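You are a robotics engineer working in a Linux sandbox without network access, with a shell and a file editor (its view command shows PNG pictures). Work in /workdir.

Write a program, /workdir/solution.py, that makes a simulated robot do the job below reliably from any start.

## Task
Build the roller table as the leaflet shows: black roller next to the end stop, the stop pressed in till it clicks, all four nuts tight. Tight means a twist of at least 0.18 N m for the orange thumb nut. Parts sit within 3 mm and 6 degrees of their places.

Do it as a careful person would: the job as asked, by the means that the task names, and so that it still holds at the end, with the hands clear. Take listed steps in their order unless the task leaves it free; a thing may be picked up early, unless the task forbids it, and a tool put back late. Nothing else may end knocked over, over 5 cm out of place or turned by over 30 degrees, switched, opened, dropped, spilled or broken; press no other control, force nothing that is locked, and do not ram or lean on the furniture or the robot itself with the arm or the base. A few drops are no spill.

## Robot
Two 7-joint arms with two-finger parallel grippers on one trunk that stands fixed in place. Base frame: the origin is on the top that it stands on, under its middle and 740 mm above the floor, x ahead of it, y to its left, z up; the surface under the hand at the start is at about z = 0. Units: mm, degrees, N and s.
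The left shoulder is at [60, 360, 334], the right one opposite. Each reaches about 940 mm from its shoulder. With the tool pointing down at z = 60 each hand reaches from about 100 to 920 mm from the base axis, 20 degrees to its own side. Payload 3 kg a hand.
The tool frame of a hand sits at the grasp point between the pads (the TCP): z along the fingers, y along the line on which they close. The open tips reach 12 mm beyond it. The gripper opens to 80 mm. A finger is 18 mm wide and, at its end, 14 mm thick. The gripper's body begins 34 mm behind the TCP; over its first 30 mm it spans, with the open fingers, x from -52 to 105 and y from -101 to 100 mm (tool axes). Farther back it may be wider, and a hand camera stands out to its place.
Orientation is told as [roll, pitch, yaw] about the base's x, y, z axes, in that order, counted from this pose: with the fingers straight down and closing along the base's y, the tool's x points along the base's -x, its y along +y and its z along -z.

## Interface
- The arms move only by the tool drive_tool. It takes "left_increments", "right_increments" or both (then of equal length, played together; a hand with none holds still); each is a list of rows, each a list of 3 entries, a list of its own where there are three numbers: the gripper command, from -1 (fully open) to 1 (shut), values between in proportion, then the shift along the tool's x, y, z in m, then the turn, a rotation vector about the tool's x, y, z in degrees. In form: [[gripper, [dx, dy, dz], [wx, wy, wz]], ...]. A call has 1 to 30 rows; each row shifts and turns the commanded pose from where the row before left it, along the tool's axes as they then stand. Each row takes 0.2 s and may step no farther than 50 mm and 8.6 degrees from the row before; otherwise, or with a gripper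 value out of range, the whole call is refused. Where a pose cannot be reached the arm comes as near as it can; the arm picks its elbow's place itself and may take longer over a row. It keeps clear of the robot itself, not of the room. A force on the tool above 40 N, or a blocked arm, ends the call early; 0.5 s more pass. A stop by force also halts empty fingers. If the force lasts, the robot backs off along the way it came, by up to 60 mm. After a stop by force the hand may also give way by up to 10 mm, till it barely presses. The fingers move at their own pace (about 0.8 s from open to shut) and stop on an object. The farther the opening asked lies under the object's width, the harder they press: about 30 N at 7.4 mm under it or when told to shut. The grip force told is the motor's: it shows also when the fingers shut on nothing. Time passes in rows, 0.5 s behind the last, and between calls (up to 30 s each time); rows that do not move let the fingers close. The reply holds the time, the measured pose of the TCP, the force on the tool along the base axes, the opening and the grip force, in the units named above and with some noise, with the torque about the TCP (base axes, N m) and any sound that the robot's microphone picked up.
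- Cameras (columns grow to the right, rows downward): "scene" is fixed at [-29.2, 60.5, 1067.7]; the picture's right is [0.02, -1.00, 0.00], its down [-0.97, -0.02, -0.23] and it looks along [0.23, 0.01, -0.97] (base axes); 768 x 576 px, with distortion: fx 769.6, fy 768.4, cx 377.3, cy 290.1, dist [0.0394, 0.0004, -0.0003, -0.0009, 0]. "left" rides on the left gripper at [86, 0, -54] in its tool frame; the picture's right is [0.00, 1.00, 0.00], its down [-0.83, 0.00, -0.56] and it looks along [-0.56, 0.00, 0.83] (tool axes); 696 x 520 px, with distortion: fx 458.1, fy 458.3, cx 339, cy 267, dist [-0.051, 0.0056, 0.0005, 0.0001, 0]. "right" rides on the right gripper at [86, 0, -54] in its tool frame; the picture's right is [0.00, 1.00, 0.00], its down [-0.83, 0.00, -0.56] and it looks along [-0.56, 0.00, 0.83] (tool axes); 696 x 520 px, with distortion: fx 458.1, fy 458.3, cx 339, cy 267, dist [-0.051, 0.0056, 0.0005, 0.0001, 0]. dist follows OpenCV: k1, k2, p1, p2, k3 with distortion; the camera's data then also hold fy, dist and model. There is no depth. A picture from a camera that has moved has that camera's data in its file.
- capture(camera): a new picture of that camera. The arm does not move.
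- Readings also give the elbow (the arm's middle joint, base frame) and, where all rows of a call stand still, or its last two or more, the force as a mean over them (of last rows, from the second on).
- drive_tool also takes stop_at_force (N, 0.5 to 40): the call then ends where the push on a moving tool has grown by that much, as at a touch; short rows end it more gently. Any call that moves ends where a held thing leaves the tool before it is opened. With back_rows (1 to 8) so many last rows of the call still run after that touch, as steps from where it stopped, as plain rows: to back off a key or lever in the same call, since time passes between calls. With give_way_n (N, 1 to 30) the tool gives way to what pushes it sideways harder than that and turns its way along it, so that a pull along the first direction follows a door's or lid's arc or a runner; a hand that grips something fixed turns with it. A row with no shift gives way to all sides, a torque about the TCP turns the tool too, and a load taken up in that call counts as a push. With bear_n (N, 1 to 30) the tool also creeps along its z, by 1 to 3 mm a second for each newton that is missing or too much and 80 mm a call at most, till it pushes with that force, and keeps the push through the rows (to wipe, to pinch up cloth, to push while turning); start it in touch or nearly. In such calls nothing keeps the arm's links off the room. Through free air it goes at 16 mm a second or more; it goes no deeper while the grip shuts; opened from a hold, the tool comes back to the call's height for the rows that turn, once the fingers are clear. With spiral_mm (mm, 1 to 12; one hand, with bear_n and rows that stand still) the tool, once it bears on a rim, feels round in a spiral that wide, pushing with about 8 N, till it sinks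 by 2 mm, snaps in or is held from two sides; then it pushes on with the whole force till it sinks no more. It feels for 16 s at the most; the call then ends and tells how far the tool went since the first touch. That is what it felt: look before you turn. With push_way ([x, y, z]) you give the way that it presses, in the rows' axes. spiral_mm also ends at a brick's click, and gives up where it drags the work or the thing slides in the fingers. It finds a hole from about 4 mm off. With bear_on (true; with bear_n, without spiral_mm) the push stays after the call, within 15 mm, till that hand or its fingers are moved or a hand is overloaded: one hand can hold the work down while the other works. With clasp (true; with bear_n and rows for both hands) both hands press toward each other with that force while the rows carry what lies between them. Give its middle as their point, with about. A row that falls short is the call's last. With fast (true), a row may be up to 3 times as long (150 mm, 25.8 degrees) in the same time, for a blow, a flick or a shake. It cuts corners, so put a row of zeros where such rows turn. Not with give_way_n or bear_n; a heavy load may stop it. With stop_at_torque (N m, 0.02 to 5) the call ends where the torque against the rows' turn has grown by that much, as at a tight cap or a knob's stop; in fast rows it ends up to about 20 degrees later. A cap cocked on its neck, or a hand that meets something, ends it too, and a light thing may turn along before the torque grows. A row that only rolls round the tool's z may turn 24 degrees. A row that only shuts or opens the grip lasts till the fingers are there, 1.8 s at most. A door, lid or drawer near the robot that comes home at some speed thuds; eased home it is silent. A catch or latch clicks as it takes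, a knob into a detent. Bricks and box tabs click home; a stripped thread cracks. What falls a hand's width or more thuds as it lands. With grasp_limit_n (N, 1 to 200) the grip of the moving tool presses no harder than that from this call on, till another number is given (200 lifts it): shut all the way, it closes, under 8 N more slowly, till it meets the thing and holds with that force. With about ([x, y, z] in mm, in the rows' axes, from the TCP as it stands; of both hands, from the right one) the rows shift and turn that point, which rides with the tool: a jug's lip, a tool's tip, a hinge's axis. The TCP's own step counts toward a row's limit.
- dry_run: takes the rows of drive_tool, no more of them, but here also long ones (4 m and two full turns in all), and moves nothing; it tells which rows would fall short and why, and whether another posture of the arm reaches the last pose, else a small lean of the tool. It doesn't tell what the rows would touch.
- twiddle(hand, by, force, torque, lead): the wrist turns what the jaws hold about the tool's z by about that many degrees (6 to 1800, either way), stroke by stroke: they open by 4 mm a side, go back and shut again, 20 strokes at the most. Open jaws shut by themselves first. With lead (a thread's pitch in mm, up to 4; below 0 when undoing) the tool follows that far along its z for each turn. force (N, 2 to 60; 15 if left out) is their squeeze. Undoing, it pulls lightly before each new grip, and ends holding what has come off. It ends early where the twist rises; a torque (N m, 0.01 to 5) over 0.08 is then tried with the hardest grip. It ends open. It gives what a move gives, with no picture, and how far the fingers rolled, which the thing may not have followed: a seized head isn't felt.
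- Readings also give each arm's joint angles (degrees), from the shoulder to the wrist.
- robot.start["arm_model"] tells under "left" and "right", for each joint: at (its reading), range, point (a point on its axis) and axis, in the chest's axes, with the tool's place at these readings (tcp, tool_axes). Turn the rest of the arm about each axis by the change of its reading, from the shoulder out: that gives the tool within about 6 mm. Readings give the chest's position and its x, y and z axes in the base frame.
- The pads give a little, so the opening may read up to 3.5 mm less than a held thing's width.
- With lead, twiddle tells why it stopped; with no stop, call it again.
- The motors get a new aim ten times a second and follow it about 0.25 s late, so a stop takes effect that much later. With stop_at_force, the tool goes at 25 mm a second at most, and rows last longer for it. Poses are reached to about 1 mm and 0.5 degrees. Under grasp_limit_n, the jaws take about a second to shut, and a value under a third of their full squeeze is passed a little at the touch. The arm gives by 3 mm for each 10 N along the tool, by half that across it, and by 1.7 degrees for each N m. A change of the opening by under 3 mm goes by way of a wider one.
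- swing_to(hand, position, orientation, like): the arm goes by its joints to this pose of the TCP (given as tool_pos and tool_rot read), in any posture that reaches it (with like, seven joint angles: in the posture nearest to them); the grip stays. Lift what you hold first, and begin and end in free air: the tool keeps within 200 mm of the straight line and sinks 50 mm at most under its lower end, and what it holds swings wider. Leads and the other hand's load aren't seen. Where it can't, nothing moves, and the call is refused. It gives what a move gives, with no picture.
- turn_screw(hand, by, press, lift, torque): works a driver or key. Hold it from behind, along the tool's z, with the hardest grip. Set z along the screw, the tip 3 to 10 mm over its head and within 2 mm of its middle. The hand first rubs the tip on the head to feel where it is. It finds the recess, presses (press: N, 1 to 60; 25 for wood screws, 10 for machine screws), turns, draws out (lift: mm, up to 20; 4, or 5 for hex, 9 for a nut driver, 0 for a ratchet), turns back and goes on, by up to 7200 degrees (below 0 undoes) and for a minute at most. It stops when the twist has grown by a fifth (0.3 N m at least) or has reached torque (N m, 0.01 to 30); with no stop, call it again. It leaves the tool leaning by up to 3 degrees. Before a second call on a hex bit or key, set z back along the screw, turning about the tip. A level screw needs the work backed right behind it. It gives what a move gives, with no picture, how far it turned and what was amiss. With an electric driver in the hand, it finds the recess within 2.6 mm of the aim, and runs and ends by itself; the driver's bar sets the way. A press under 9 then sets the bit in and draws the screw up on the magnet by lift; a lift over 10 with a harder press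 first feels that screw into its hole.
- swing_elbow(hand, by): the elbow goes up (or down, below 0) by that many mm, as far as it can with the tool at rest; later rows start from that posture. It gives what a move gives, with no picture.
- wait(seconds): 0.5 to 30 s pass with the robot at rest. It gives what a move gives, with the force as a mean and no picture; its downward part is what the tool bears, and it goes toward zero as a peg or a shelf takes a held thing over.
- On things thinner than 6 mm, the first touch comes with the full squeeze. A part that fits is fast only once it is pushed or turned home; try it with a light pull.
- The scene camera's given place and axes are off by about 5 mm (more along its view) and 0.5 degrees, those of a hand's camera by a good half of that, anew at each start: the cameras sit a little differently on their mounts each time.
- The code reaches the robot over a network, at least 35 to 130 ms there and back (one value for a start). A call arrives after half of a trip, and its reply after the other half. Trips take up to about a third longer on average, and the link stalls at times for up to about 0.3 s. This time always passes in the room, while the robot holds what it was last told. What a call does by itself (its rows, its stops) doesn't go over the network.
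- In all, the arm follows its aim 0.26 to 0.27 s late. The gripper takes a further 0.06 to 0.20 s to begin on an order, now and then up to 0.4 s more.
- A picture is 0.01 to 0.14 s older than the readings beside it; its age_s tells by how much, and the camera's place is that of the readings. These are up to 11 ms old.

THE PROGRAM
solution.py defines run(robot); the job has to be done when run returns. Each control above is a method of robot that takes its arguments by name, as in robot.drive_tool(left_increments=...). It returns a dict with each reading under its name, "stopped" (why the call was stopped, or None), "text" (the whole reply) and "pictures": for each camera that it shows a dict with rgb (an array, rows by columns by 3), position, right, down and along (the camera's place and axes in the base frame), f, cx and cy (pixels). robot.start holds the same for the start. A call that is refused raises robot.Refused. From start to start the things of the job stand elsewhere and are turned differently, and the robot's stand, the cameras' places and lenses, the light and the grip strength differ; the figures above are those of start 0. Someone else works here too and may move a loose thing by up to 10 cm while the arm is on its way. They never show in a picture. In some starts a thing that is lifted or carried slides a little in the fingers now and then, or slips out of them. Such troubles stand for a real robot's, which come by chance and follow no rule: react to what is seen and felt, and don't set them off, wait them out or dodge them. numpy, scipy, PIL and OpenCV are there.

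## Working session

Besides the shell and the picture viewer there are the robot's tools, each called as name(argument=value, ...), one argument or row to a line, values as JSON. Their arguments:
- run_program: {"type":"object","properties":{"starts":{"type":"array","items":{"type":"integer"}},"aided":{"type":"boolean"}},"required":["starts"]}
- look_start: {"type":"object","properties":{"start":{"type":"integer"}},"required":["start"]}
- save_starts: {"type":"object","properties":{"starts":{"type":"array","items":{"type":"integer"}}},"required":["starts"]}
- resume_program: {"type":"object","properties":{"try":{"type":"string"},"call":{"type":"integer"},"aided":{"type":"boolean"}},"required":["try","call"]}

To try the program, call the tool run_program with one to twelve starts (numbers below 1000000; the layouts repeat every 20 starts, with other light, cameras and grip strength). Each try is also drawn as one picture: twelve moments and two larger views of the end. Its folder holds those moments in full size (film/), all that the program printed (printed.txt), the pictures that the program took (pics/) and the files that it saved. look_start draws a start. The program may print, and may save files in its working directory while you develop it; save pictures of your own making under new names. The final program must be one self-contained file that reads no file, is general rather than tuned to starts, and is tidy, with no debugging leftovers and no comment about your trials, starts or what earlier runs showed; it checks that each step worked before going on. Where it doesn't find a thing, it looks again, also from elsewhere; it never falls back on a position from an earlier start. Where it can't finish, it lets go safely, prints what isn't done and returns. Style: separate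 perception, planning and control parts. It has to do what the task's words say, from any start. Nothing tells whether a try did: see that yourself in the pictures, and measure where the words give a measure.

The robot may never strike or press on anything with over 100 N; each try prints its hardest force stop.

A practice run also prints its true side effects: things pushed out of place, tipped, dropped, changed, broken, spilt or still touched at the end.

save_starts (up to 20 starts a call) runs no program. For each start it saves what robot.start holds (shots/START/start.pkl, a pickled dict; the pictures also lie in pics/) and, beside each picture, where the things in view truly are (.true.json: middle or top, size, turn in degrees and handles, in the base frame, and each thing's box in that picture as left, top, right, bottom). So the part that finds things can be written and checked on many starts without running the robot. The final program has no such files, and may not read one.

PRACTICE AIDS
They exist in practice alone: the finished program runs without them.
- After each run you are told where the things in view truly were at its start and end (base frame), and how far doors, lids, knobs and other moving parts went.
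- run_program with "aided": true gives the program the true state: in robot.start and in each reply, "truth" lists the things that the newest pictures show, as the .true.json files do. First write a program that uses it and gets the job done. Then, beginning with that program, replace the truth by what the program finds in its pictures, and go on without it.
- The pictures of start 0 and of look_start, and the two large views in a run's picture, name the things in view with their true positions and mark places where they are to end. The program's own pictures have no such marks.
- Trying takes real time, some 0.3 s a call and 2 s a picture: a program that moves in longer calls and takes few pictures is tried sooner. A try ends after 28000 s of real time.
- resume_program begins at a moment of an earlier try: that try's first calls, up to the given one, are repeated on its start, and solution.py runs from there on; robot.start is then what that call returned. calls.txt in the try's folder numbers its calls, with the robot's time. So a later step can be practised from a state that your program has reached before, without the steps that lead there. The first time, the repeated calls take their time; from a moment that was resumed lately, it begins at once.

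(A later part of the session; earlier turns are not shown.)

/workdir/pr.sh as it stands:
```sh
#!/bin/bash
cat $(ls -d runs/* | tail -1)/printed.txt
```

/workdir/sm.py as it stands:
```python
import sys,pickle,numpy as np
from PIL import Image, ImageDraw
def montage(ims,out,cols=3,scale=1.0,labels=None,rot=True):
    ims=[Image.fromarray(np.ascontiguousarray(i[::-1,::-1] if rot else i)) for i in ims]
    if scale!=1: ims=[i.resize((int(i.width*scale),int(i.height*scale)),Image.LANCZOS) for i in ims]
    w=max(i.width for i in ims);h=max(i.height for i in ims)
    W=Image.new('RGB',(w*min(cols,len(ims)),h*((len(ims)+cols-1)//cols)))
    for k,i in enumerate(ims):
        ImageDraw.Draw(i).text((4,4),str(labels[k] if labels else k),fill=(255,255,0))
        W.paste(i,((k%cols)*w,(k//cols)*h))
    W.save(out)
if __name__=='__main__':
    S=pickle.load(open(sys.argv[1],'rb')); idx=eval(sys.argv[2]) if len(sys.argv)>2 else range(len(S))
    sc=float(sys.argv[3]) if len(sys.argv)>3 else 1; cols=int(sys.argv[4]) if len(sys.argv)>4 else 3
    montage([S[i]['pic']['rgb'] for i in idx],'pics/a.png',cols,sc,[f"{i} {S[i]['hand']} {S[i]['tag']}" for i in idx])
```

run_program(
  starts=[0],
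)

```text
start 0: the program ran to its end; ended at 68 s after 53 calls; force stops 0; side effects: none; picture: runs/006_start0/film.png
truly, at the start (base frame, mm): roller table frame middle [297.0, 126.0, 36.0], turned -90.0 degrees; silver roller middle [271.0, 537.0, 21.0], turned -90.0 degrees; silver roller middle [270.0, 473.0, 21.0], turned -90.0 degrees; silver roller middle [270.0, 409.0, 21.0], turned -90.0 degrees; silver roller middle [270.0, 345.0, 21.0], turned -90.0 degrees; silver roller middle [232.0, -79.0, 21.0], turned -90.0 degrees; black brake roller middle [232.0, -139.0, 21.0], turned -90.0 degrees; purple guide rail middle [336.0, 441.0, 14.0], turned -90.0 degrees; purple guide rail middle [330.0, -180.0, 14.0], turned -90.0 degrees; orange thumb nut middle [206.0, -234.0, 16.0], turned -90.0 degrees; orange thumb nut middle [206.0, -289.0, 16.0], turned -90.0 degrees; orange thumb nut middle [262.0, -234.0, 16.0], turned -90.0 degrees; orange thumb nut middle [262.0, -289.0, 16.0], turned -90.0 degrees; pink end stop middle [234.0, -185.0, 33.0], turned -90.0 degrees; leaflet middle [513.0, 252.0, 133.0], turned -93.0 degrees; right parts board of the roller table middle [264.0, -179.0, 8.0], turned -90.0 degrees
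truly, at the end (base frame, mm): roller table frame middle [297.0, 126.0, 36.0], turned -90.0 degrees; silver roller middle [271.0, 537.0, 21.0], turned -90.0 degrees; silver roller middle [232.0, -79.0, 21.0], turned -90.0 degrees; black brake roller middle [232.0, -139.0, 21.0], turned -90.0 degrees; purple guide rail middle [336.0, 441.0, 14.0], turned -90.0 degrees; purple guide rail middle [330.0, -180.0, 14.0], turned -90.0 degrees; pink end stop middle [234.0, -185.0, 33.0], turned -90.0 degrees; right parts board of the roller table middle [264.0, -179.0, 8.0], turned -90.0 degrees; blue cloth middle [241.0, -758.0, 18.0]; green cloth middle [458.0, -706.0, 15.0]
right hand would fall short: row 2, 3 (row 2: joint 4 at its end (1 is at the shoulder); short by 132.0 mm and 0.0 degrees; another posture of the arm reaches the last pose)', 'right hand would fall short': 'row 2, 3 (row 2: joint 4 at its end (1 is at the shoulder); short by 132.0 mm and 0.0 degrees; another posture of the arm reaches the last pose)', 'pictures': {}}
go right [ 260. -150.  110.] err [ 1.2 -1.1  1.1] [0.3 0.  0. ] None [ 84. -17. -51. 174. -38.  21.  71.] None
go right [ 330. -100.  150.] err [-0.9  0.7 -0.5] [-0.1  0.2 -0.1] None [ 95. -13. -55. 160. -22.  30.  60.] [ 44.  -8.   0. 161.   0.  28.  44.]
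[132.2, -380.4, 653.5]
 51.9 [329.3, -99.1, 149.4] [-0.5, 0.1, 0.0] F [-0.1, -0.7, 0.6] T [0.02, 0.01, 0.04] gap 80.2 0.0  ['right hand out of reach, approached as far as the arm can: row 1']
[74.8, -9.6, -32.9, 160.2, -11.5, 28.7, 52.4] [108.7, -358.9, 658.3]
go right [ 280. -260.  100.] err [0.3 1.2 0.3] [ 0.57 -0.1  -0.  ] None [ 70.  -3. -53. 162.  10.  54.   9.] [ 18.  -2.   0. 162.  13.  54.   8.]
go right [ 205. -286.   60.] err [ 0.7 -1.8 -1. ] [-0.21  0.23  0.16] None [ 73.   0. -47. 173.  -0.  42.   0.] [ 27.  -0.   0. 173.   0.  42.   0.]
 54.9 [205.7, -287.8, 59.0] [-0.1, 35.3, 27.1] F [-0.5, 0.0, 0.8] T [-0.01, -0.01, 0.0] gap 80.2 0.0  []
go right [ 330. -200.  150.] err [-1.2 -0.1 -1.3] [-0.47  0.   -0.13] None [ 71. -14. -46. 160.  -2.  49.  29.] [ 27. -10.   0. 159.  12.  50.  18.]
go right [ 300. -700.  330.] err [ 0.  -0.9  0.2] [ 0.4  -0.32  0.2 ] None [ 13. -47. -59. 140. -40.  74.  28.] [-55. -23.   0. 143.   0.  60.  -5.]
go left [350. 100. 340.] err [-1.3  0.2 -1.1] [0.2 0.  0. ] None [ 14. -32.  25. 146.  14.  64.  30.] [ 42. -28.   0. 146.  -0.  62.  42.]
go left [ 260. -150.  150.] err [ 0.1 -0.6  1.2] [0. 0. 0.] None [ 26.  21.  42. 127. -22.  39.  84.] [ 69.  16.   0. 128.  -0.  37.  69.]
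go left [ 261. -286.  110.] err [0.  0.7 0.1] [ 0.3  0.1 -0. ] None [ 44.  44.  33.  96. -30.  50.  90.] [73. 38.  0. 97. -0. 45. 73.]
 67.1 [261.0, -285.3, 110.1] [0.3, 0.1, 0.0] F [0.3, 0.2, 0.1] T [-0.03, -0.05, -0.02] gap 80.0 0.0  []
go left [ 205. -286.   70.] err [36.5 -0.4 27. ] [-0.4 -0.1 -0. ] None [ 45.  45.  34.  97. -32.  47.  93.] [ 77.  40.   0. 100.  -0.  39.  77.]
 68.0 [241.5, -286.4, 97.0] [-0.4, -0.1, 0.0] F [-0.4, 0.7, -0.1] T [-0.01, -0.08, -0.01] gap 80.0 0.0  ["left hand out of reach, approached as far as the arm can: row 1 (row 1: the arm would meet the robot's body; short by 12.0 mm and 0.0 degrees)"]
```

```bash
cd /workdir; ./pr.sh | cut -c1-700 | head -n -14
```

```text
go left [450. 480. 340.] err [ 0.9 -0.1  0.1] [0. 0. 0.] None [ -6. -25. -10. 143.  -5.  62. -13.] [-17. -25.   0. 143.  -0.  62. -17.]
go right [ 400. -100.  200.] err [-0.2  0.2 -0.3] [-0.1  0.   0. ] None [ 16.  -8.  22. 150.   5.  38.  34.] [ 37.  -8.   0. 150.   0.  38.  37.]
 6.8 [299.6, 60.2, 130.0] [-0.1, 0.0, 0.0] F [0.6, 0.5, 0.6] T [-0.03, 0.04, -0.01] gap 80.2 0.1  []
[60.3, 9.9, 0.0, 140.7, 0.0, 29.5, 60.2]
[300.25  60.   130.  ] [-0.15  0.   -0.3 ] [0.0, 0.0, -0.1] [60.3, 10.0, 0.0, 140.7, 0.1, 29.4, 60.2] 7.6
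[300.5  60.  130. ] [-0.4  0.1 -0.3] [0.0, 0.0, -0.1] [60.3, 10.0, 0.0, 140.7, 0.1, 29.4, 60.2] 8.4
[300.75  60.   130.  ] [-0.65  0.   -0.3 ] [0.0, 0.0, -0.1] [60.3, 10.0, 0.0, 140.7, 0.1, 29.4, 60.2] 9.2
[301.  60. 130.] [0.1 0.2 0.6] [0.0, 0.0, -0.1] [60.2, 9.9, -0.1, 140.6, 0.1, 29.6, 60.1] 10.1
[301.25  60.   130.  ] [-0.15  0.2   0.5 ] [0.0, 0.0, -0.1] [60.2, 9.9, -0.1, 140.6, 0.1, 29.5, 60.1] 10.9
[301.5  60.  130. ] [-0.4  0.2  0.5] [0.0, 0.0, -0.1] [60.2, 9.9, -0.1, 140.6, 0.1, 29.5, 60.1] 11.7
[301.75  60.   130.  ] [-0.65  0.   -0.7 ] [0.0, 0.0, -0.1] [60.2, 10.1, -0.1, 140.6, 0.1, 29.4, 60.1] 12.5
[302.  60. 130.] [-0.9  0.  -0.6] [0.0, 0.0, -0.1] [60.2, 10.1, -0.1, 140.6, 0.1, 29.4, 60.1] 13.3
[302.    60.25 130.  ] [-0.9  -0.25 -0.6 ] [0.0, 0.0, -0.1] [60.2, 10.1, -0.1, 140.6, 0.1, 29.4, 60.1] 14.1
[302.   60.5 130. ] [-0.9 -0.5 -0.6] [0.0, 0.0, -0.1] [60.2, 10.1, -0.1, 140.6, 0.1, 29.4, 60.1] 14.9
[302.    60.75 130.  ] [-0.9  -0.75 -0.6 ] [0.0, 0.0, -0.1] [60.2, 10.1, -0.1, 140.6, 0.1, 29.4, 60.1] 15.7
[302.  61. 130.] [-0.9 -1.  -0.6] [0.0, 0.0, -0.1] [60.2, 10.1, -0.1, 140.6, 0.1, 29.4, 60.1] 16.5
[302.    61.25 130.  ] [-0.1  -0.65 -0.5 ] [0.0, 0.0, -0.1] [60.2, 10.1, -0.1, 140.4, 0.1, 29.5, 60.1] 17.3
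[302.   61.5 130. ] [-0.1 -0.9 -0.4] [0.0, 0.0, -0.1] [60.2, 10.1, -0.1, 140.4, 0.1, 29.5, 60.1] 18.1
[302.    61.75 130.  ] [-0.1  -1.15 -0.5 ] [0.0, 0.0, -0.1] [60.2, 10.1, -0.1, 140.4, 0.1, 29.5, 60.1] 18.9
[302.  62. 130.] [-0.2 -0.3  0.6] [0.0, 0.0, -0.1] [60.2, 10.1, 0.0, 140.3, 0.1, 29.7, 60.2] 19.7
[301.75  62.   130.  ] [ 0.15 -0.3   0.6 ] [0.0, 0.0, -0.1] [60.2, 10.1, 0.0, 140.3, 0.1, 29.7, 60.2] 20.5
[301.5  62.  130. ] [ 0.4 -0.3  0.6] [0.0, 0.0, -0.1] [60.2, 10.1, 0.0, 140.3, 0.1, 29.7, 60.2] 21.4
[301.25  62.   130.  ] [-0.75 -0.4   0.6 ] [0.0, 0.0, -0.1] [60.3, 10.1, 0.0, 140.4, 0.1, 29.6, 60.3] 22.2
[301.  62. 130.] [-0.5 -0.4  0.6] [0.0, 0.0, -0.1] [60.3, 10.1, 0.0, 140.4, 0.1, 29.6, 60.3] 23.0
vertical
[301.  62. 125.] [-0.4 -0.3 -0.2] [0.0, 0.0, -0.1] [60.2, 10.9, 0.0, 140.4, 0.0, 28.8, 60.3] 24.6
[301.  62. 120.] [-0.3 -0.2  0.3] [0.0, 0.0, -0.1] [60.2, 11.6, 0.1, 140.3, 0.0, 28.1, 60.3] 26.2
[301.  62. 115.] [-0.3 -0.3  0.1] [0.0, 0.0, -0.1] [60.2, 12.3, 0.1, 140.3, 0.0, 27.4, 60.3] 27.8
[301.  62. 110.] [-0.4 -0.3 -0.1] [0.0, 0.0, -0.1] [60.2, 13.0, 0.1, 140.3, 0.0, 26.7, 60.3] 29.4
[301.  62. 105.] [-0.2 -0.1 -0.1] [0.0, 0.0, -0.1] [60.1, 13.8, 0.1, 140.3, 0.0, 26.0, 60.3] 31.0
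[301.  62. 100.] [-0.5 -0.4  0.2] [0.0, 0.0, -0.1] [60.1, 14.5, 0.2, 140.2, 0.0, 25.3, 60.3] 32.6
[301.  62.  95.] [-0.3 -0.5  0.1] [0.0, 0.0, -0.1] [60.1, 15.3, 0.2, 140.1, 0.0, 24.6, 60.4] 34.2
[301.  62. 115.] [-0.5 -0.8  0.3] [0.0, 0.0, 0.0] [60.0, 12.2, 0.3, 140.5, -0.1, 27.4, 60.4] 35.0
[301.  62. 135.] [-0.8 -0.5  0.2] [0.0, 0.0, -0.1] [59.9, 9.3, 0.4, 140.5, -0.1, 30.2, 60.5] 35.8
[301.  62. 155.] [-0.4 -1.5  0.4] [0.0, 0.0, -0.1] [59.7, 6.5, 0.5, 140.4, -0.1, 33.2, 60.3] 36.6
random
[301.19  69.21 149.31] [-0.39 -0.51 -0.51] [0.0, 0.0, 0.0] [59.9, 8.3, 0.8, 139.1, -0.1, 32.7, 60.8] 37.9
[308.37  66.2  148.08] [ 0.23 -1.   -0.18] [0.0, 0.0, -0.1] [59.2, 8.5, 0.4, 138.9, -0.1, 32.6, 59.8] 39.0
[313.61  64.74 148.87] [-0.01 -0.44  0.33] [0.0, 0.0, -0.1] [58.9, 8.6, 0.3, 138.6, 0.0, 32.9, 59.2] 40.3
[306.05  68.8  149.48] [ 0.15 -0.4   0.12] [0.0, 0.0, -0.1] [59.4, 8.5, 0.7, 138.6, -0.1, 32.9, 60.3] 41.5
[303.33  73.41 146.33] [ 0.07 -0.11  0.67] [0.0, 0.0, -0.1] [59.7, 9.3, 0.9, 138.1, -0.2, 32.7, 60.9] 42.7
[302.58  67.56 144.78] [-0.38 -0.86 -0.58] [0.0, 0.0, -0.1] [59.5, 8.8, 0.9, 139.3, -0.2, 31.9, 60.6] 43.9
[297.84  63.76 148.79] [-0.24  0.14 -0.39] [0.0, 0.0, -0.1] [59.6, 7.6, 1.0, 140.2, -0.2, 32.2, 60.9] 45.1
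[294.33  63.52 156.48] [-0.13 -0.12 -0.68] [0.0, 0.0, -0.1] [59.8, 6.3, 1.3, 140.5, -0.2, 33.2, 61.3] 46.3
{'stopped': None, 'text': 'right hand would fall short: row 2, 3 (row 2: joint 4 at its end (1 is at the shoulder); short by 132.0 mm and 0.0 degrees; another posture of the arm reaches the last pose)', 'right hand would fall short': 'row 2, 3 (row 2: joint 4 at its end (1 is at the shoulder); short by 132.0 mm and 0.0 degrees; another posture of the arm reaches the last pose)', 'pictures': {}}
go right [ 260. -150.  110.] err [ 1.2 -1.1  1.1] [0.3 0.  0. ] None [ 84. -17. -51. 174. -38.  21.  71.] None
go right [ 330. -100.  150.] err [-0.9  0.7 -0.5] [-0.1  0.2 -0.1] None [ 95. -13. -55. 160. -22.  30.  60.] [ 44.  -8.   0. 161.   0.  28.  44.]
```

```bash
cd /workdir; ls; ls runs; cat kin.py; cat head.py; cat ef.py; cat geo.py
```

```text
camu.py
ef.py
geo.py
head.py
kin.py
mont.py
pics
pr.sh
rect.py
runs
shots
sm.py
solution.py
start0
002_start0
003_start0
004_start0
005_start0
006_start0
import numpy as np, pickle
from scipy.spatial.transform import Rotation as Rot
from scipy.optimize import least_squares
R0=np.diag([-1.,1,-1])
def rpy(r,p,y): return Rot.from_euler('xyz',[r,p,y],degrees=True).as_matrix()@R0
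def rot(a,t):
    K=np.array([[0,-a[2],a[1]],[a[2],0,-a[0]],[-a[1],a[0],0]]); return np.eye(3)+np.sin(t)*K+(1-np.cos(t))*K@K
class Kin:
    def __init__(s,start,h):
        m=start['arm_model'][h]; c=np.array(start['chest position'])
        s.at=np.array(m['at']); s.rng=np.array(m['range']); s.pt=np.array(m['point'])+c
        s.ax=np.array(m['axis']); s.ax/=np.linalg.norm(s.ax,axis=1)[:,None]
        s.tcp=np.array(m['tcp'])+c; s.R=np.array(m['tool_axes']).T
    def fk(s,q):
        R=np.eye(3); t=np.zeros(3); P=[];A=[]
        for i in range(7):
            P.append(R@s.pt[i]+t);A.append(R@s.ax[i])
            Ri=rot(s.ax[i],np.radians(q[i]-s.at[i])); t=t+R@(s.pt[i]-Ri@s.pt[i]); R=R@Ri
        return R@s.tcp+t,R@s.R,np.array(P),np.array(A)
    def ik(s,p,R,q,fix=None,it=60):
        q=np.array(q,float)
        for k in range(it):
            pp,RR,P,A=s.fk(q)
            e=np.r_[(p-pp)/300,Rot.from_matrix(R@RR.T).as_rotvec()]
            if np.linalg.norm(e)<1e-4: return q
            J=np.vstack([np.cross(A,pp-P).T/300,A.T])
            if fix is not None: J[:,fix]=0
            d=J.T@np.linalg.solve(J@J.T+1e-4*np.eye(6),e)
            d*=min(1,0.4/np.abs(d).max())
            q=np.clip(q+np.degrees(d),s.rng[:,0],s.rng[:,1])
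        return None
if __name__=='__main__':
    st=pickle.load(open('shots/0/start.pkl','rb'))
    K={h:Kin(st,h) for h in ('left','right')}
    print(K['left'].fk([-11.0, -64.8, 87.6, 173.8, 85.0, 65.5, -4.1])[0],'vs 239.9, 173.9, 110.0')
    print(K['right'].fk([2.9, 10.5, 48.1, 152.6, -21.7, 21.9, -19.1])[0],'vs 296.8, -19.5, 99.1')
    rng=np.random.default_rng(0)
    for h,p,yaw in [('right',(205,-286,18),0),('right',(205,-286,100),0),('right',(261,-231,18),0),('right',(233,-182,50),0),('left',(260,345,25),0),('left',(260,345,110),0),('left',(260,537,25),0),('left',(215,230,80),0),('left',(320,450,15),90),('left',(320,450,100),90)]:
        sols=[]
        for t in range(150):
            q=K[h].ik(np.array(p,float),rpy(0,0,yaw),rng.uniform(K[h].rng[:,0],K[h].rng[:,1]),it=40)
            if q is not None:
                m=np.minimum(q-K[h].rng[:,0],K[h].rng[:,1]-q)
                sols.append((m.min(),q))
        sols.sort(key=lambda x:-x[0])
        print(h,p,len(sols))
        for m,q in sols[:4]: print('   ',round(m),np.round(q),np.round(K[h].fk(q)[2][[3,4]]).tolist())
import numpy as np, pickle, os, json, time
from scipy.spatial.transform import Rotation as Rot
np.set_printoptions(precision=2,suppress=True,linewidth=200)
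R0=np.diag([-1.,1,-1])
def rpy(r,p,y): return Rot.from_euler('xyz',[r,p,y],degrees=True).as_matrix()@R0
def rot(a,t):
    K=np.array([[0,-a[2],a[1]],[a[2],0,-a[0]],[-a[1],a[0],0]]); return np.eye(3)+np.sin(t)*K+(1-np.cos(t))*K@K
class Kin:
    def __init__(s,start,h):
        m=start['arm_model'][h]; c=np.array(start['chest position'])
        s.at=np.array(m['at']); s.rng=np.array(m['range']); s.pt=np.array(m['point'])+c
        s.ax=np.array(m['axis']); s.ax/=np.linalg.norm(s.ax,axis=1)[:,None]
        s.tcp=np.array(m['tcp'])+c; s.R=np.array(m['tool_axes']).T
    def fk(s,q):
        R=np.eye(3); t=np.zeros(3); P=[];A=[]
        for i in range(7):
            P.append(R@s.pt[i]+t);A.append(R@s.ax[i])
            Ri=rot(s.ax[i],np.radians(q[i]-s.at[i])); t=t+R@(s.pt[i]-Ri@s.pt[i]); R=R@Ri
        return R@s.tcp+t,R@s.R,np.array(P),np.array(A)
    def ik(s,p,R,q,fix=None,it=60):
        q=np.array(q,float)
        for k in range(it):
            pp,RR,P,A=s.fk(q)
            e=np.r_[(p-pp)/300,Rot.from_matrix(R@RR.T).as_rotvec()]
            if np.linalg.norm(e)<1e-4: return q
            J=np.vstack([np.cross(A,pp-P).T/300,A.T])
            if fix is not None: J[:,fix]=0
            d=J.T@np.linalg.solve(J@J.T+1e-4*np.eye(6),e)
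            d*=min(1,0.4/np.abs(d).max())
            q=np.clip(q+np.degrees(d),s.rng[:,0],s.rng[:,1])
        return None
class B:
    def __init__(s,robot):
        s.r=robot; s.last=robot.start; s.g={'left':-1,'right':-1}; s.K={h:Kin(robot.start,h) for h in s.g}; s.shots=[]
    def pose(s,h): return np.array(s.last[h+'_tool_pos']), rpy(*s.last[h+'_tool_rot'])
    def std(s,h,p,R):
        sh=s.K[h].pt[0]; az=np.degrees(np.arctan2(p[1]-sh[1],p[0]-sh[0]))*s.K[h].ax[0][2]
        return s.K[h].ik(np.array(p,float),R,[az,0,0,130,0,50,0],fix=2)
    def go(s,h,p,R,step=40,quiet=False,**kw):
        p0,Ra=s.pose(h); p=np.array(p,float)
        rv=Rot.from_matrix(Ra.T@R).as_rotvec()
        n=int(max(1,np.ceil(np.linalg.norm(p-p0)/step),np.ceil(np.degrees(np.linalg.norm(rv))/8)))
        rows=[]
        for i in range(n):
            Ri=Ra@Rot.from_rotvec(rv*i/n).as_matrix()
            rows.append([s.g[h],(Ri.T@(p-p0)/n/1000).tolist(),np.degrees(rv/n).tolist()])
        s.last=s.r.drive_tool(**{h+'_increments':rows},**kw)
        pp,RR=s.pose(h); q=s.std(h,p,R)
        if not quiet: print('go',h,p.round(),'err',pp-p,np.degrees(Rot.from_matrix(RR@R.T).as_rotvec()),s.last['stopped'],np.round(s.last[h+'_joint angles']),None if q is None else q.round())
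    def rows(s,h,rows,**kw):
        s.last=s.r.drive_tool(**{h+'_increments':rows},**kw); s.show(h)
    def show(s,h,tag=''):
        l=s.last
        extra=[x for x in l['text'].split('\n') if not x.startswith(('left_','right_','chest','clock','left joints','right joints','stops so far','stopped in'))]
        print(tag,l['clock'],l[h+'_tool_pos'],l[h+'_tool_rot'],'F',l[h+'_ft_force'],'T',l[h+'_ft_torque'],'gap',l[h+'_finger_gap'],l[h+'_grip_force'],(l['stopped'] or '')[:70],extra)
    def shot(s,h,tag=''):
        pic=s.r.capture(camera=h)['pictures'][h]
        s.shots.append(dict(hand=h,tag=tag,pic=pic,pose=s.pose(h),gap=s.last[h+'_finger_gap'],q=s.last[h+'_joint angles'])); pickle.dump(s.shots,open('shots.pkl','wb'))
    def view(s,h,target,dist,R,tag=''):
        c=np.array(target,float)-dist*(R@np.array([-0.56,0,0.83]))
        s.go(h,c-R@np.array([86,0,-54.]),R); s.r.wait(seconds=0.5); s.last=s.r.wait(seconds=0.5); s.shot(h,tag)
    def grip(s,h,gap,n=1,**kw):
        s.g[h]=1-gap/40; s.rows(h,[[s.g[h],[0,0,0],[0,0,0]]]*n,**kw)
    def fine(s,h,p,R,**kw):
        s.go(h,p,R,quiet=True,**kw)
        for k in range(3):
            if np.abs(s.pose(h)[0]-p).max()<0.45 or s.last['stopped']: break
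            s.go(h,p,R,quiet=True)
        print('fine',k,np.array(p),s.pose(h)[0]-p,np.degrees(Rot.from_matrix(s.pose(h)[1]@R.T).as_rotvec()),np.round(s.last[h+'_joint angles']),s.last['stopped'])
    def shift(s,h,d,n=1,**kw):
        R=s.pose(h)[1]; s.rows(h,[[s.g[h],(R.T@np.array(d,float)/n/1000).tolist(),[0,0,0]]]*n,**kw)
FY=-90.37
def FP(u,v,z): return np.array([296.75,124.16,0])+Rot.from_euler('z',FY,degrees=True).apply([u,v,z])
import numpy as np, cv2, pickle
from scipy.spatial.transform import Rotation as Rot
from scipy.optimize import least_squares
np.set_printoptions(precision=2,suppress=True,linewidth=200)
def rv(v): return cv2.Rodrigues(np.asarray(v,float))[0]
def Rz(d): return rv([0,0,np.radians(d)])
CAMR=np.array([[0,1,0],[-0.8272,0,-0.562],[-0.562,0,0.8272]]).T
class V:
    def __init__(s,shot,src='cam'):
        c=shot['pic']; s.hand=shot['hand']; s.rgb=c['rgb']; s.img=cv2.GaussianBlur(c['rgb'].astype(np.float32),(0,0),0.6)
        s.f=np.array([c['f'],c['fy']]); s.c=np.array([c['cx'],c['cy']]); s.dist=np.array(c['dist'],float)
        s.tp,s.tR=shot['pose']; s.gap=shot['gap']
        R=np.array([c['right'],c['down'],c['along']]).T; U,_,W=np.linalg.svd(R); s.cR=U@W; s.cp=np.array(c['position'],float)
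        s.use(src)
    def use(s,src):
        if src=='cam': s.R0,s.p0=s.cR,s.cp
        else: s.R0=s.tR@CAMR; s.p0=s.tp+s.tR@np.array([86,0,-54.])
        s.set(np.zeros(6))
    def set(s,d): s.R=s.R0@rv(np.radians(d[3:6])); s.p=s.p0+s.R0@d[:3]; s.intr=d[6:10] if len(d)>6 else np.zeros(4)
    def proj(s,X):
        Y=(X-s.p)@s.R; n=Y[:,:2]/np.maximum(Y[:,2:],1); x,y=n.T; r=x*x+y*y; k1,k2,p1,p2,k3=s.dist; k1=k1+s.intr[3]/100
        g=1+r*(k1+r*(k2+r*k3))
        return np.c_[x*g+2*p1*x*y+p2*(r+2*x*x),y*g+p1*(r+2*y*y)+2*p2*x*y]*(s.f+s.intr[0])+s.c+s.intr[1:3]
    def infield(s,X):
        Y=(X-s.p)@s.R; uv=s.proj(X)
        ok=(Y[:,2]>10)&(np.hypot(Y[:,0],Y[:,1])<1.2*Y[:,2])&(uv>6).all(1)&(uv[:,0]<689)&(uv[:,1]<513)
        o=s.tR.T@(s.p-s.tp); Q=(X-s.tp)@s.tR
        for sg in (-1,1):
            a=s.gap/2
            for lo,hi in (((-12,a-3,-14),(12,a+18,15)),((-14,a+5,-60),(14,a+36,0))):
                lo,hi=np.array(lo,float),np.array(hi,float)
                if sg<0: lo[1],hi[1]=-hi[1],-lo[1]
                ok&=~hits(o,Q,lo,hi)
        return ok
def hits(o,Q,lo,hi):
    d=Q-o; d=np.where(np.abs(d)<1e-9,1e-9,d); a=(lo-o)/d; b=(hi-o)/d
    t0=np.minimum(a,b).max(1); t1=np.maximum(a,b).min(1)
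    return (t0<t1)&(t0<1)&(t1>0)
def measure(v,X,T,rng):
    uv=v.proj(X); t=v.proj(X+0.2*T)-uv; t/=np.linalg.norm(t,axis=1)[:,None]+1e-9; n=np.c_[-t[:,1],t[:,0]]
    s=np.arange(-rng-1,rng+1.01,0.5); prof=0
    for k in (-1.5,0,1.5):
        P=(uv+k*t)[:,None]+s[None,:,None]*n[:,None]
        prof=prof+cv2.remap(v.img,P[...,0].astype(np.float32),P[...,1].astype(np.float32),cv2.INTER_CUBIC)/3
    g=np.linalg.norm(prof[:,2:]-prof[:,:-2],axis=2); s=s[1:-1]
    pk=(g[:,1:-1]>=g[:,2:])&(g[:,1:-1]>g[:,:-2])
    sc=np.where(pk,np.sqrt(g[:,1:-1])*np.exp(-0.5*(s[1:-1]/(0.7*rng))**2),0); i=sc.argmax(1)+1; r=np.arange(len(X))
    a,b,c=g[r,i-1],g[r,i],g[r,i+1]; off=s[i]+0.25*(a-c)/np.minimum(a-2*b+c,-1e-6)
    return uv+off[:,None]*n,n,np.where(sc.max(1)>0,b,0)
def draw(v,X,scale=2,M=None):
    im=cv2.resize(v.rgb,None,fx=scale,fy=scale,interpolation=cv2.INTER_CUBIC)
    for P,col in ((v.proj(X),(255,0,0)),(M,(0,255,255))):
        if P is None: continue
        for p in (P+0.5)*scale-0.5:
            x,y=np.round(p).astype(int)
            if 0<=x<im.shape[1]-1 and 0<=y<im.shape[0]-1: im[y:y+2,x:x+2]=col
    return im
from ef import *
import sys
from sm import montage
G0=dict(L=141.5,vi=35,vo=54,zt=47,zb=11,Lb=145,vb=62.5,s0=-115,pitch=40,sw=6.2,sn=4.4,zc=45,vs=44.6,zs=34.5,gu=125,gw=10.5,gv=27.5,gz=41,gi=6.5,gj=23.5,gc=39,su=-15,sd=80,sv=44,sr=3)
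def model(G,cam):
    g=type('g',(),G); E=[]
    def e(name,a,b,n1,n2,n=None):
        a,b=np.array(a,float),np.array(b,float); 
        k=n; t=(np.arange(k)+1)/(k+1); X=a+(b-a)*t[:,None]
        E.append((name,X,np.tile((b-a)/np.linalg.norm(b-a),(k,1)),np.tile(n1,(k,1)),np.tile(n2,(k,1))))
    Z=(0,0,1)
    for s in (-1,1):
        e('outer',(-g.L,s*g.vo,g.zt),(g.L,s*g.vo,g.zt),Z,(0,s,0),40)
        e('footo',(-g.L,s*g.vo,g.zb),(g.L,s*g.vo,g.zb),(0,s,0),(0,s,0),30)
        e('footi',(-g.L,s*g.vi,g.zb),(110,s*g.vi,g.zb),(0,-s,0),(0,-s,0),30)
        e('baseside',(-g.Lb,s*g.vb,g.zb),(g.Lb,s*g.vb,g.zb),Z,(0,s,0),30)
        e('basebot',(-g.Lb,s*g.vb,0),(g.Lb,s*g.vb,0),(0,s,0),(0,s,0),30)
        e('baseend',(s*g.Lb,-g.vb,g.zb),(s*g.Lb,g.vb,g.zb),Z,(s,0,0),14)
        us=g.s0+g.pitch*np.arange(6); st=np.r_[-g.L,us+g.sw]; en=np.r_[us-g.sw,g.L]
        for a,b in zip(st,en): e('inner',(a,s*g.vi,g.zt),(b,s*g.vi,g.zt),Z,(0,-s,0),5)
        for u in us:
            e('slotback',(u-4,s*g.vs,g.zt),(u+4,s*g.vs,g.zt),Z,(0,-s,0),2)
            e('slotbot',(u-4,s*g.vi,g.zs),(u+4,s*g.vi,g.zs),Z,(0,-s,0),2)
            for k in (-1,1):
                e('slottop',(u+k*g.sw,s*g.vi,g.zt),(u+k*g.sw,s*g.vs,g.zt),Z,Z,3)
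                e('slotmid',(u+k*g.sn,s*g.vi,g.zc),(u+k*g.sn,s*g.vs,g.zc),(-k*.7,0,.7),(-k*.7,0,.7),3)
                e('slotvert',(u+k*g.sn,s*g.vi,g.zs),(u+k*g.sn,s*g.vi,g.zc),(0,-s,0),(0,-s,0),3)
        for k in (-1,1):
            e('end',(k*g.L,s*g.vi,g.zt),(k*g.L,s*g.vo,g.zt),Z,(k,0,0),6)
            e('endv',(k*g.L,s*g.vi,g.zb),(k*g.L,s*g.vi,g.zt),(0,-s,0),(k,0,0),6)
            e('endv',(k*g.L,s*g.vo,g.zb),(k*g.L,s*g.vo,g.zt),(0,s,0),(k,0,0),6)
            e('gv',(g.gu+k*g.gw,s*g.gv,g.zb),(g.gu+k*g.gw,s*g.gv,g.gz),(0,s,0),(k,0,0),6)
            c=np.array([g.su+k*g.sd,s*g.sv,0]); d=cam-c; d[2]=0; d/=np.linalg.norm(d); w=np.array([-d[1],d[0],0])
            for j in (-1,1): e('stud',c+j*g.sr*w+[0,0,50],c+j*g.sr*w+[0,0,69],d,d,6)
        e('gtop',(g.gu+s*g.gw,-g.gv,g.gz),(g.gu+s*g.gw,g.gv,g.gz),Z,(s,0,0),12)
        e('gend',(g.gu-6,s*g.gv,g.gz),(g.gu+6,s*g.gv,g.gz),Z,(0,s,0),4)
        e('gin',(g.gu+s*g.gi,-20,g.gc),(g.gu+s*g.gi,20,g.gc),Z,Z,10)
        e('ginend',(g.gu-5,s*g.gj,g.gc),(g.gu+5,s*g.gj,g.gc),Z,Z,4)
    names=np.concatenate([[x[0]]*len(x[1]) for x in E])
    return names,*[np.vstack([x[i] for x in E]) for i in (1,2,3,4)]
def visible(G,cam,X,N1,N2):
    g=type('g',(),G); d=cam-X; d/=np.linalg.norm(d,axis=1)[:,None]
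    ok=np.maximum((d*N1).sum(1),(d*N2).sum(1))>0.12
    boxes=[((g.gu-g.gw,-g.gv,0),(g.gu-g.gi,g.gv,g.gz-2)),((g.gu+g.gi,-g.gv,0),(g.gu+g.gw,g.gv,g.gz-2)),((g.gu-g.gw,-g.gv,0),(g.gu+g.gw,g.gv,g.gz-4)),((-g.Lb,-g.vb,0),(g.Lb,g.vb,g.zb))]
    us=g.s0+g.pitch*np.arange(6); st=np.r_[-g.L,us+g.sn]; en=np.r_[us-g.sn,g.L]
    for s in (-1,1):
        f=lambda a,b,c,d,z:((a,min(s*c,s*d),0),(b,max(s*c,s*d),z))
        boxes+=[f(-g.L,g.L,g.vs,g.vo,g.zt),f(-g.L,g.L,g.vi,g.vo,g.zs)]+[f(a,b,g.vi,g.vo,g.zc) for a,b in zip(st,en)]
    for lo,hi in boxes: ok&=~hits(cam,X,np.array(lo)+0.3,np.array(hi)-0.3)
    return ok
if __name__=='__main__':
    S=pickle.load(open('runs/003_start0/shots.pkl','rb')); src=sys.argv[1]
    views=[V(s,src) for s in S if s['tag']=='frame']; del views[8]
    keys=list(G0); hid={'left':0,'right':1}; nv=len(views)
    def unpack(x):
        G=dict(zip(keys,x[:len(keys)])); o=len(keys); p=x[o:o+3]; R=Rz(x[o+3])@rv(np.radians([x[o+4],x[o+5],0])); o+=6
        for i,v in enumerate(views): v.set(np.r_[x[o+6*hid[v.hand]:][:6]+x[o+16+6*i:][:6],x[o+12:o+16]])
        return G,p,R
    x0=np.r_[list(G0.values()),297,124.3,2,-90.35,0,0,np.zeros(16+6*nv)]; x=x0.copy(); x[len(keys)+6:][:12]=[2.5,.7,1.7,.18,0,0,2.3,1.4,4,-.3,.1,0]; o=len(keys)
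    for it,(rng,pv,pg) in enumerate([(9,3,.01),(6,3,.01),(5,1,.01),(4,1,.01),(3,.5,.01),(3,.5,.1),(3,.5,1),(3,.5,3)]+[(3,float(sys.argv[2]),3)]*4+[(2,float(sys.argv[2]),3)]*2):
        G,p,R=unpack(x); obs=[]
        for v in views:
            cam=R.T@(v.p-p); nm,X,T,N1,N2=model(G,cam); ok=visible(G,cam,X,N1,N2)&v.infield(X@R.T+p)
            if it<2: ok&=np.isin(nm,['outer','inner','end','gtop','footi','baseend','baseside'])
            idx=np.flatnonzero(ok); m,n,st=measure(v,X[idx]@R.T+p,T[idx]@R.T,rng); k=st>4
            obs.append((cam,idx[k],m[k],n[k],nm[idx[k]]))
        sig=np.r_[np.full(o,pg),5,5,2,3,.001,.001,np.tile([4,4,4,.5,.5,.5],2),np.full(4,float(sys.argv[3])),np.tile(np.array([1,1,1,.15,.15,.15])*pv,nv)]
        def rs(x,cache={}):
            G,p,R=unpack(x); out=[]
            for i,(v,(cam,idx,m,n,_)) in enumerate(zip(views,obs)):
                key=(i,it,x[:o].tobytes())
                if key not in cache: cache[key]=model(G,cam)[1]
                out.append(((v.proj(cache[key][idx]@R.T+p)-m)*n).sum(1))
            return np.concatenate(out)
        for k in range(3):
            r=rs(x); w=1/np.sqrt(1+(r/(0.2*rng))**2)
            if k==0: J=np.array([(rs(x+1e-3*np.eye(len(x))[j])-r)/1e-3 for j in range(len(x))]).T
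            A=np.vstack([J*w[:,None],np.diag(1/sig)]); x=x-np.linalg.lstsq(A,np.r_[r*w,(x-x0)/sig],rcond=None)[0]
        r=rs(x); it>12 and print(it,len(r),np.median(np.abs(r)).round(3),x[o:o+6])
    G,p,R=unpack(x); print({k:round(float(a),2) for k,a in G.items()}); print(x[o+6:o+18].reshape(2,6),x[o+18:o+22]); 
    if float(sys.argv[2])>.1:
        for i,v in enumerate(views): print(x[o+22+6*i:][:6], v.R0.T@(v.cp-(v.tp+v.tR@[86,0,-54])), np.degrees(Rot.from_matrix((v.tR@CAMR).T@v.cR).as_rotvec()))
    nm=np.concatenate([q[4] for q in obs]); print({str(k):round(float(np.median(np.abs(r[nm==k]))),2) for k in set(nm)})
    montage([draw(views[i],model(G,obs[i][0])[1][obs[i][1]]@R.T+p,1.5) for i in (1,5,7,13)],'pics/a.png',2)

    ims=[]
    for i,z,(u0,u1) in ((5,G['zt'],(40,160)),(6,G['zt'],(-160,-40)),(5,G['gz'],(40,160)),(13,G['zt'],(40,160))):
        uu,vv=np.meshgrid(np.arange(u0,u1,1/7),np.arange(66,-66,-1/7)); P=views[i].proj(np.c_[uu.ravel(),vv.ravel(),np.full(uu.size,z)]@R.T+p).astype(np.float32)
        im=cv2.remap(views[i].rgb,P[:,0].reshape(uu.shape),P[:,1].reshape(uu.shape),cv2.INTER_CUBIC)
        for u in range(u0,u1,5):
            im[::(3 if u%10==0 else 8),(u-u0)*7]=(255,0,0)
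            if u%10==0: cv2.putText(im,str(u),((u-u0)*7,460),0,.4,(255,255,0))
        for w in range(-60,61,10): im[(66-w)*7,::4]=(255,0,0); cv2.putText(im,str(w),(0,(66-w)*7),0,.4,(255,255,0))
        ims.append(im)
    montage(ims,'pics/b.png',2,rot=False)
```

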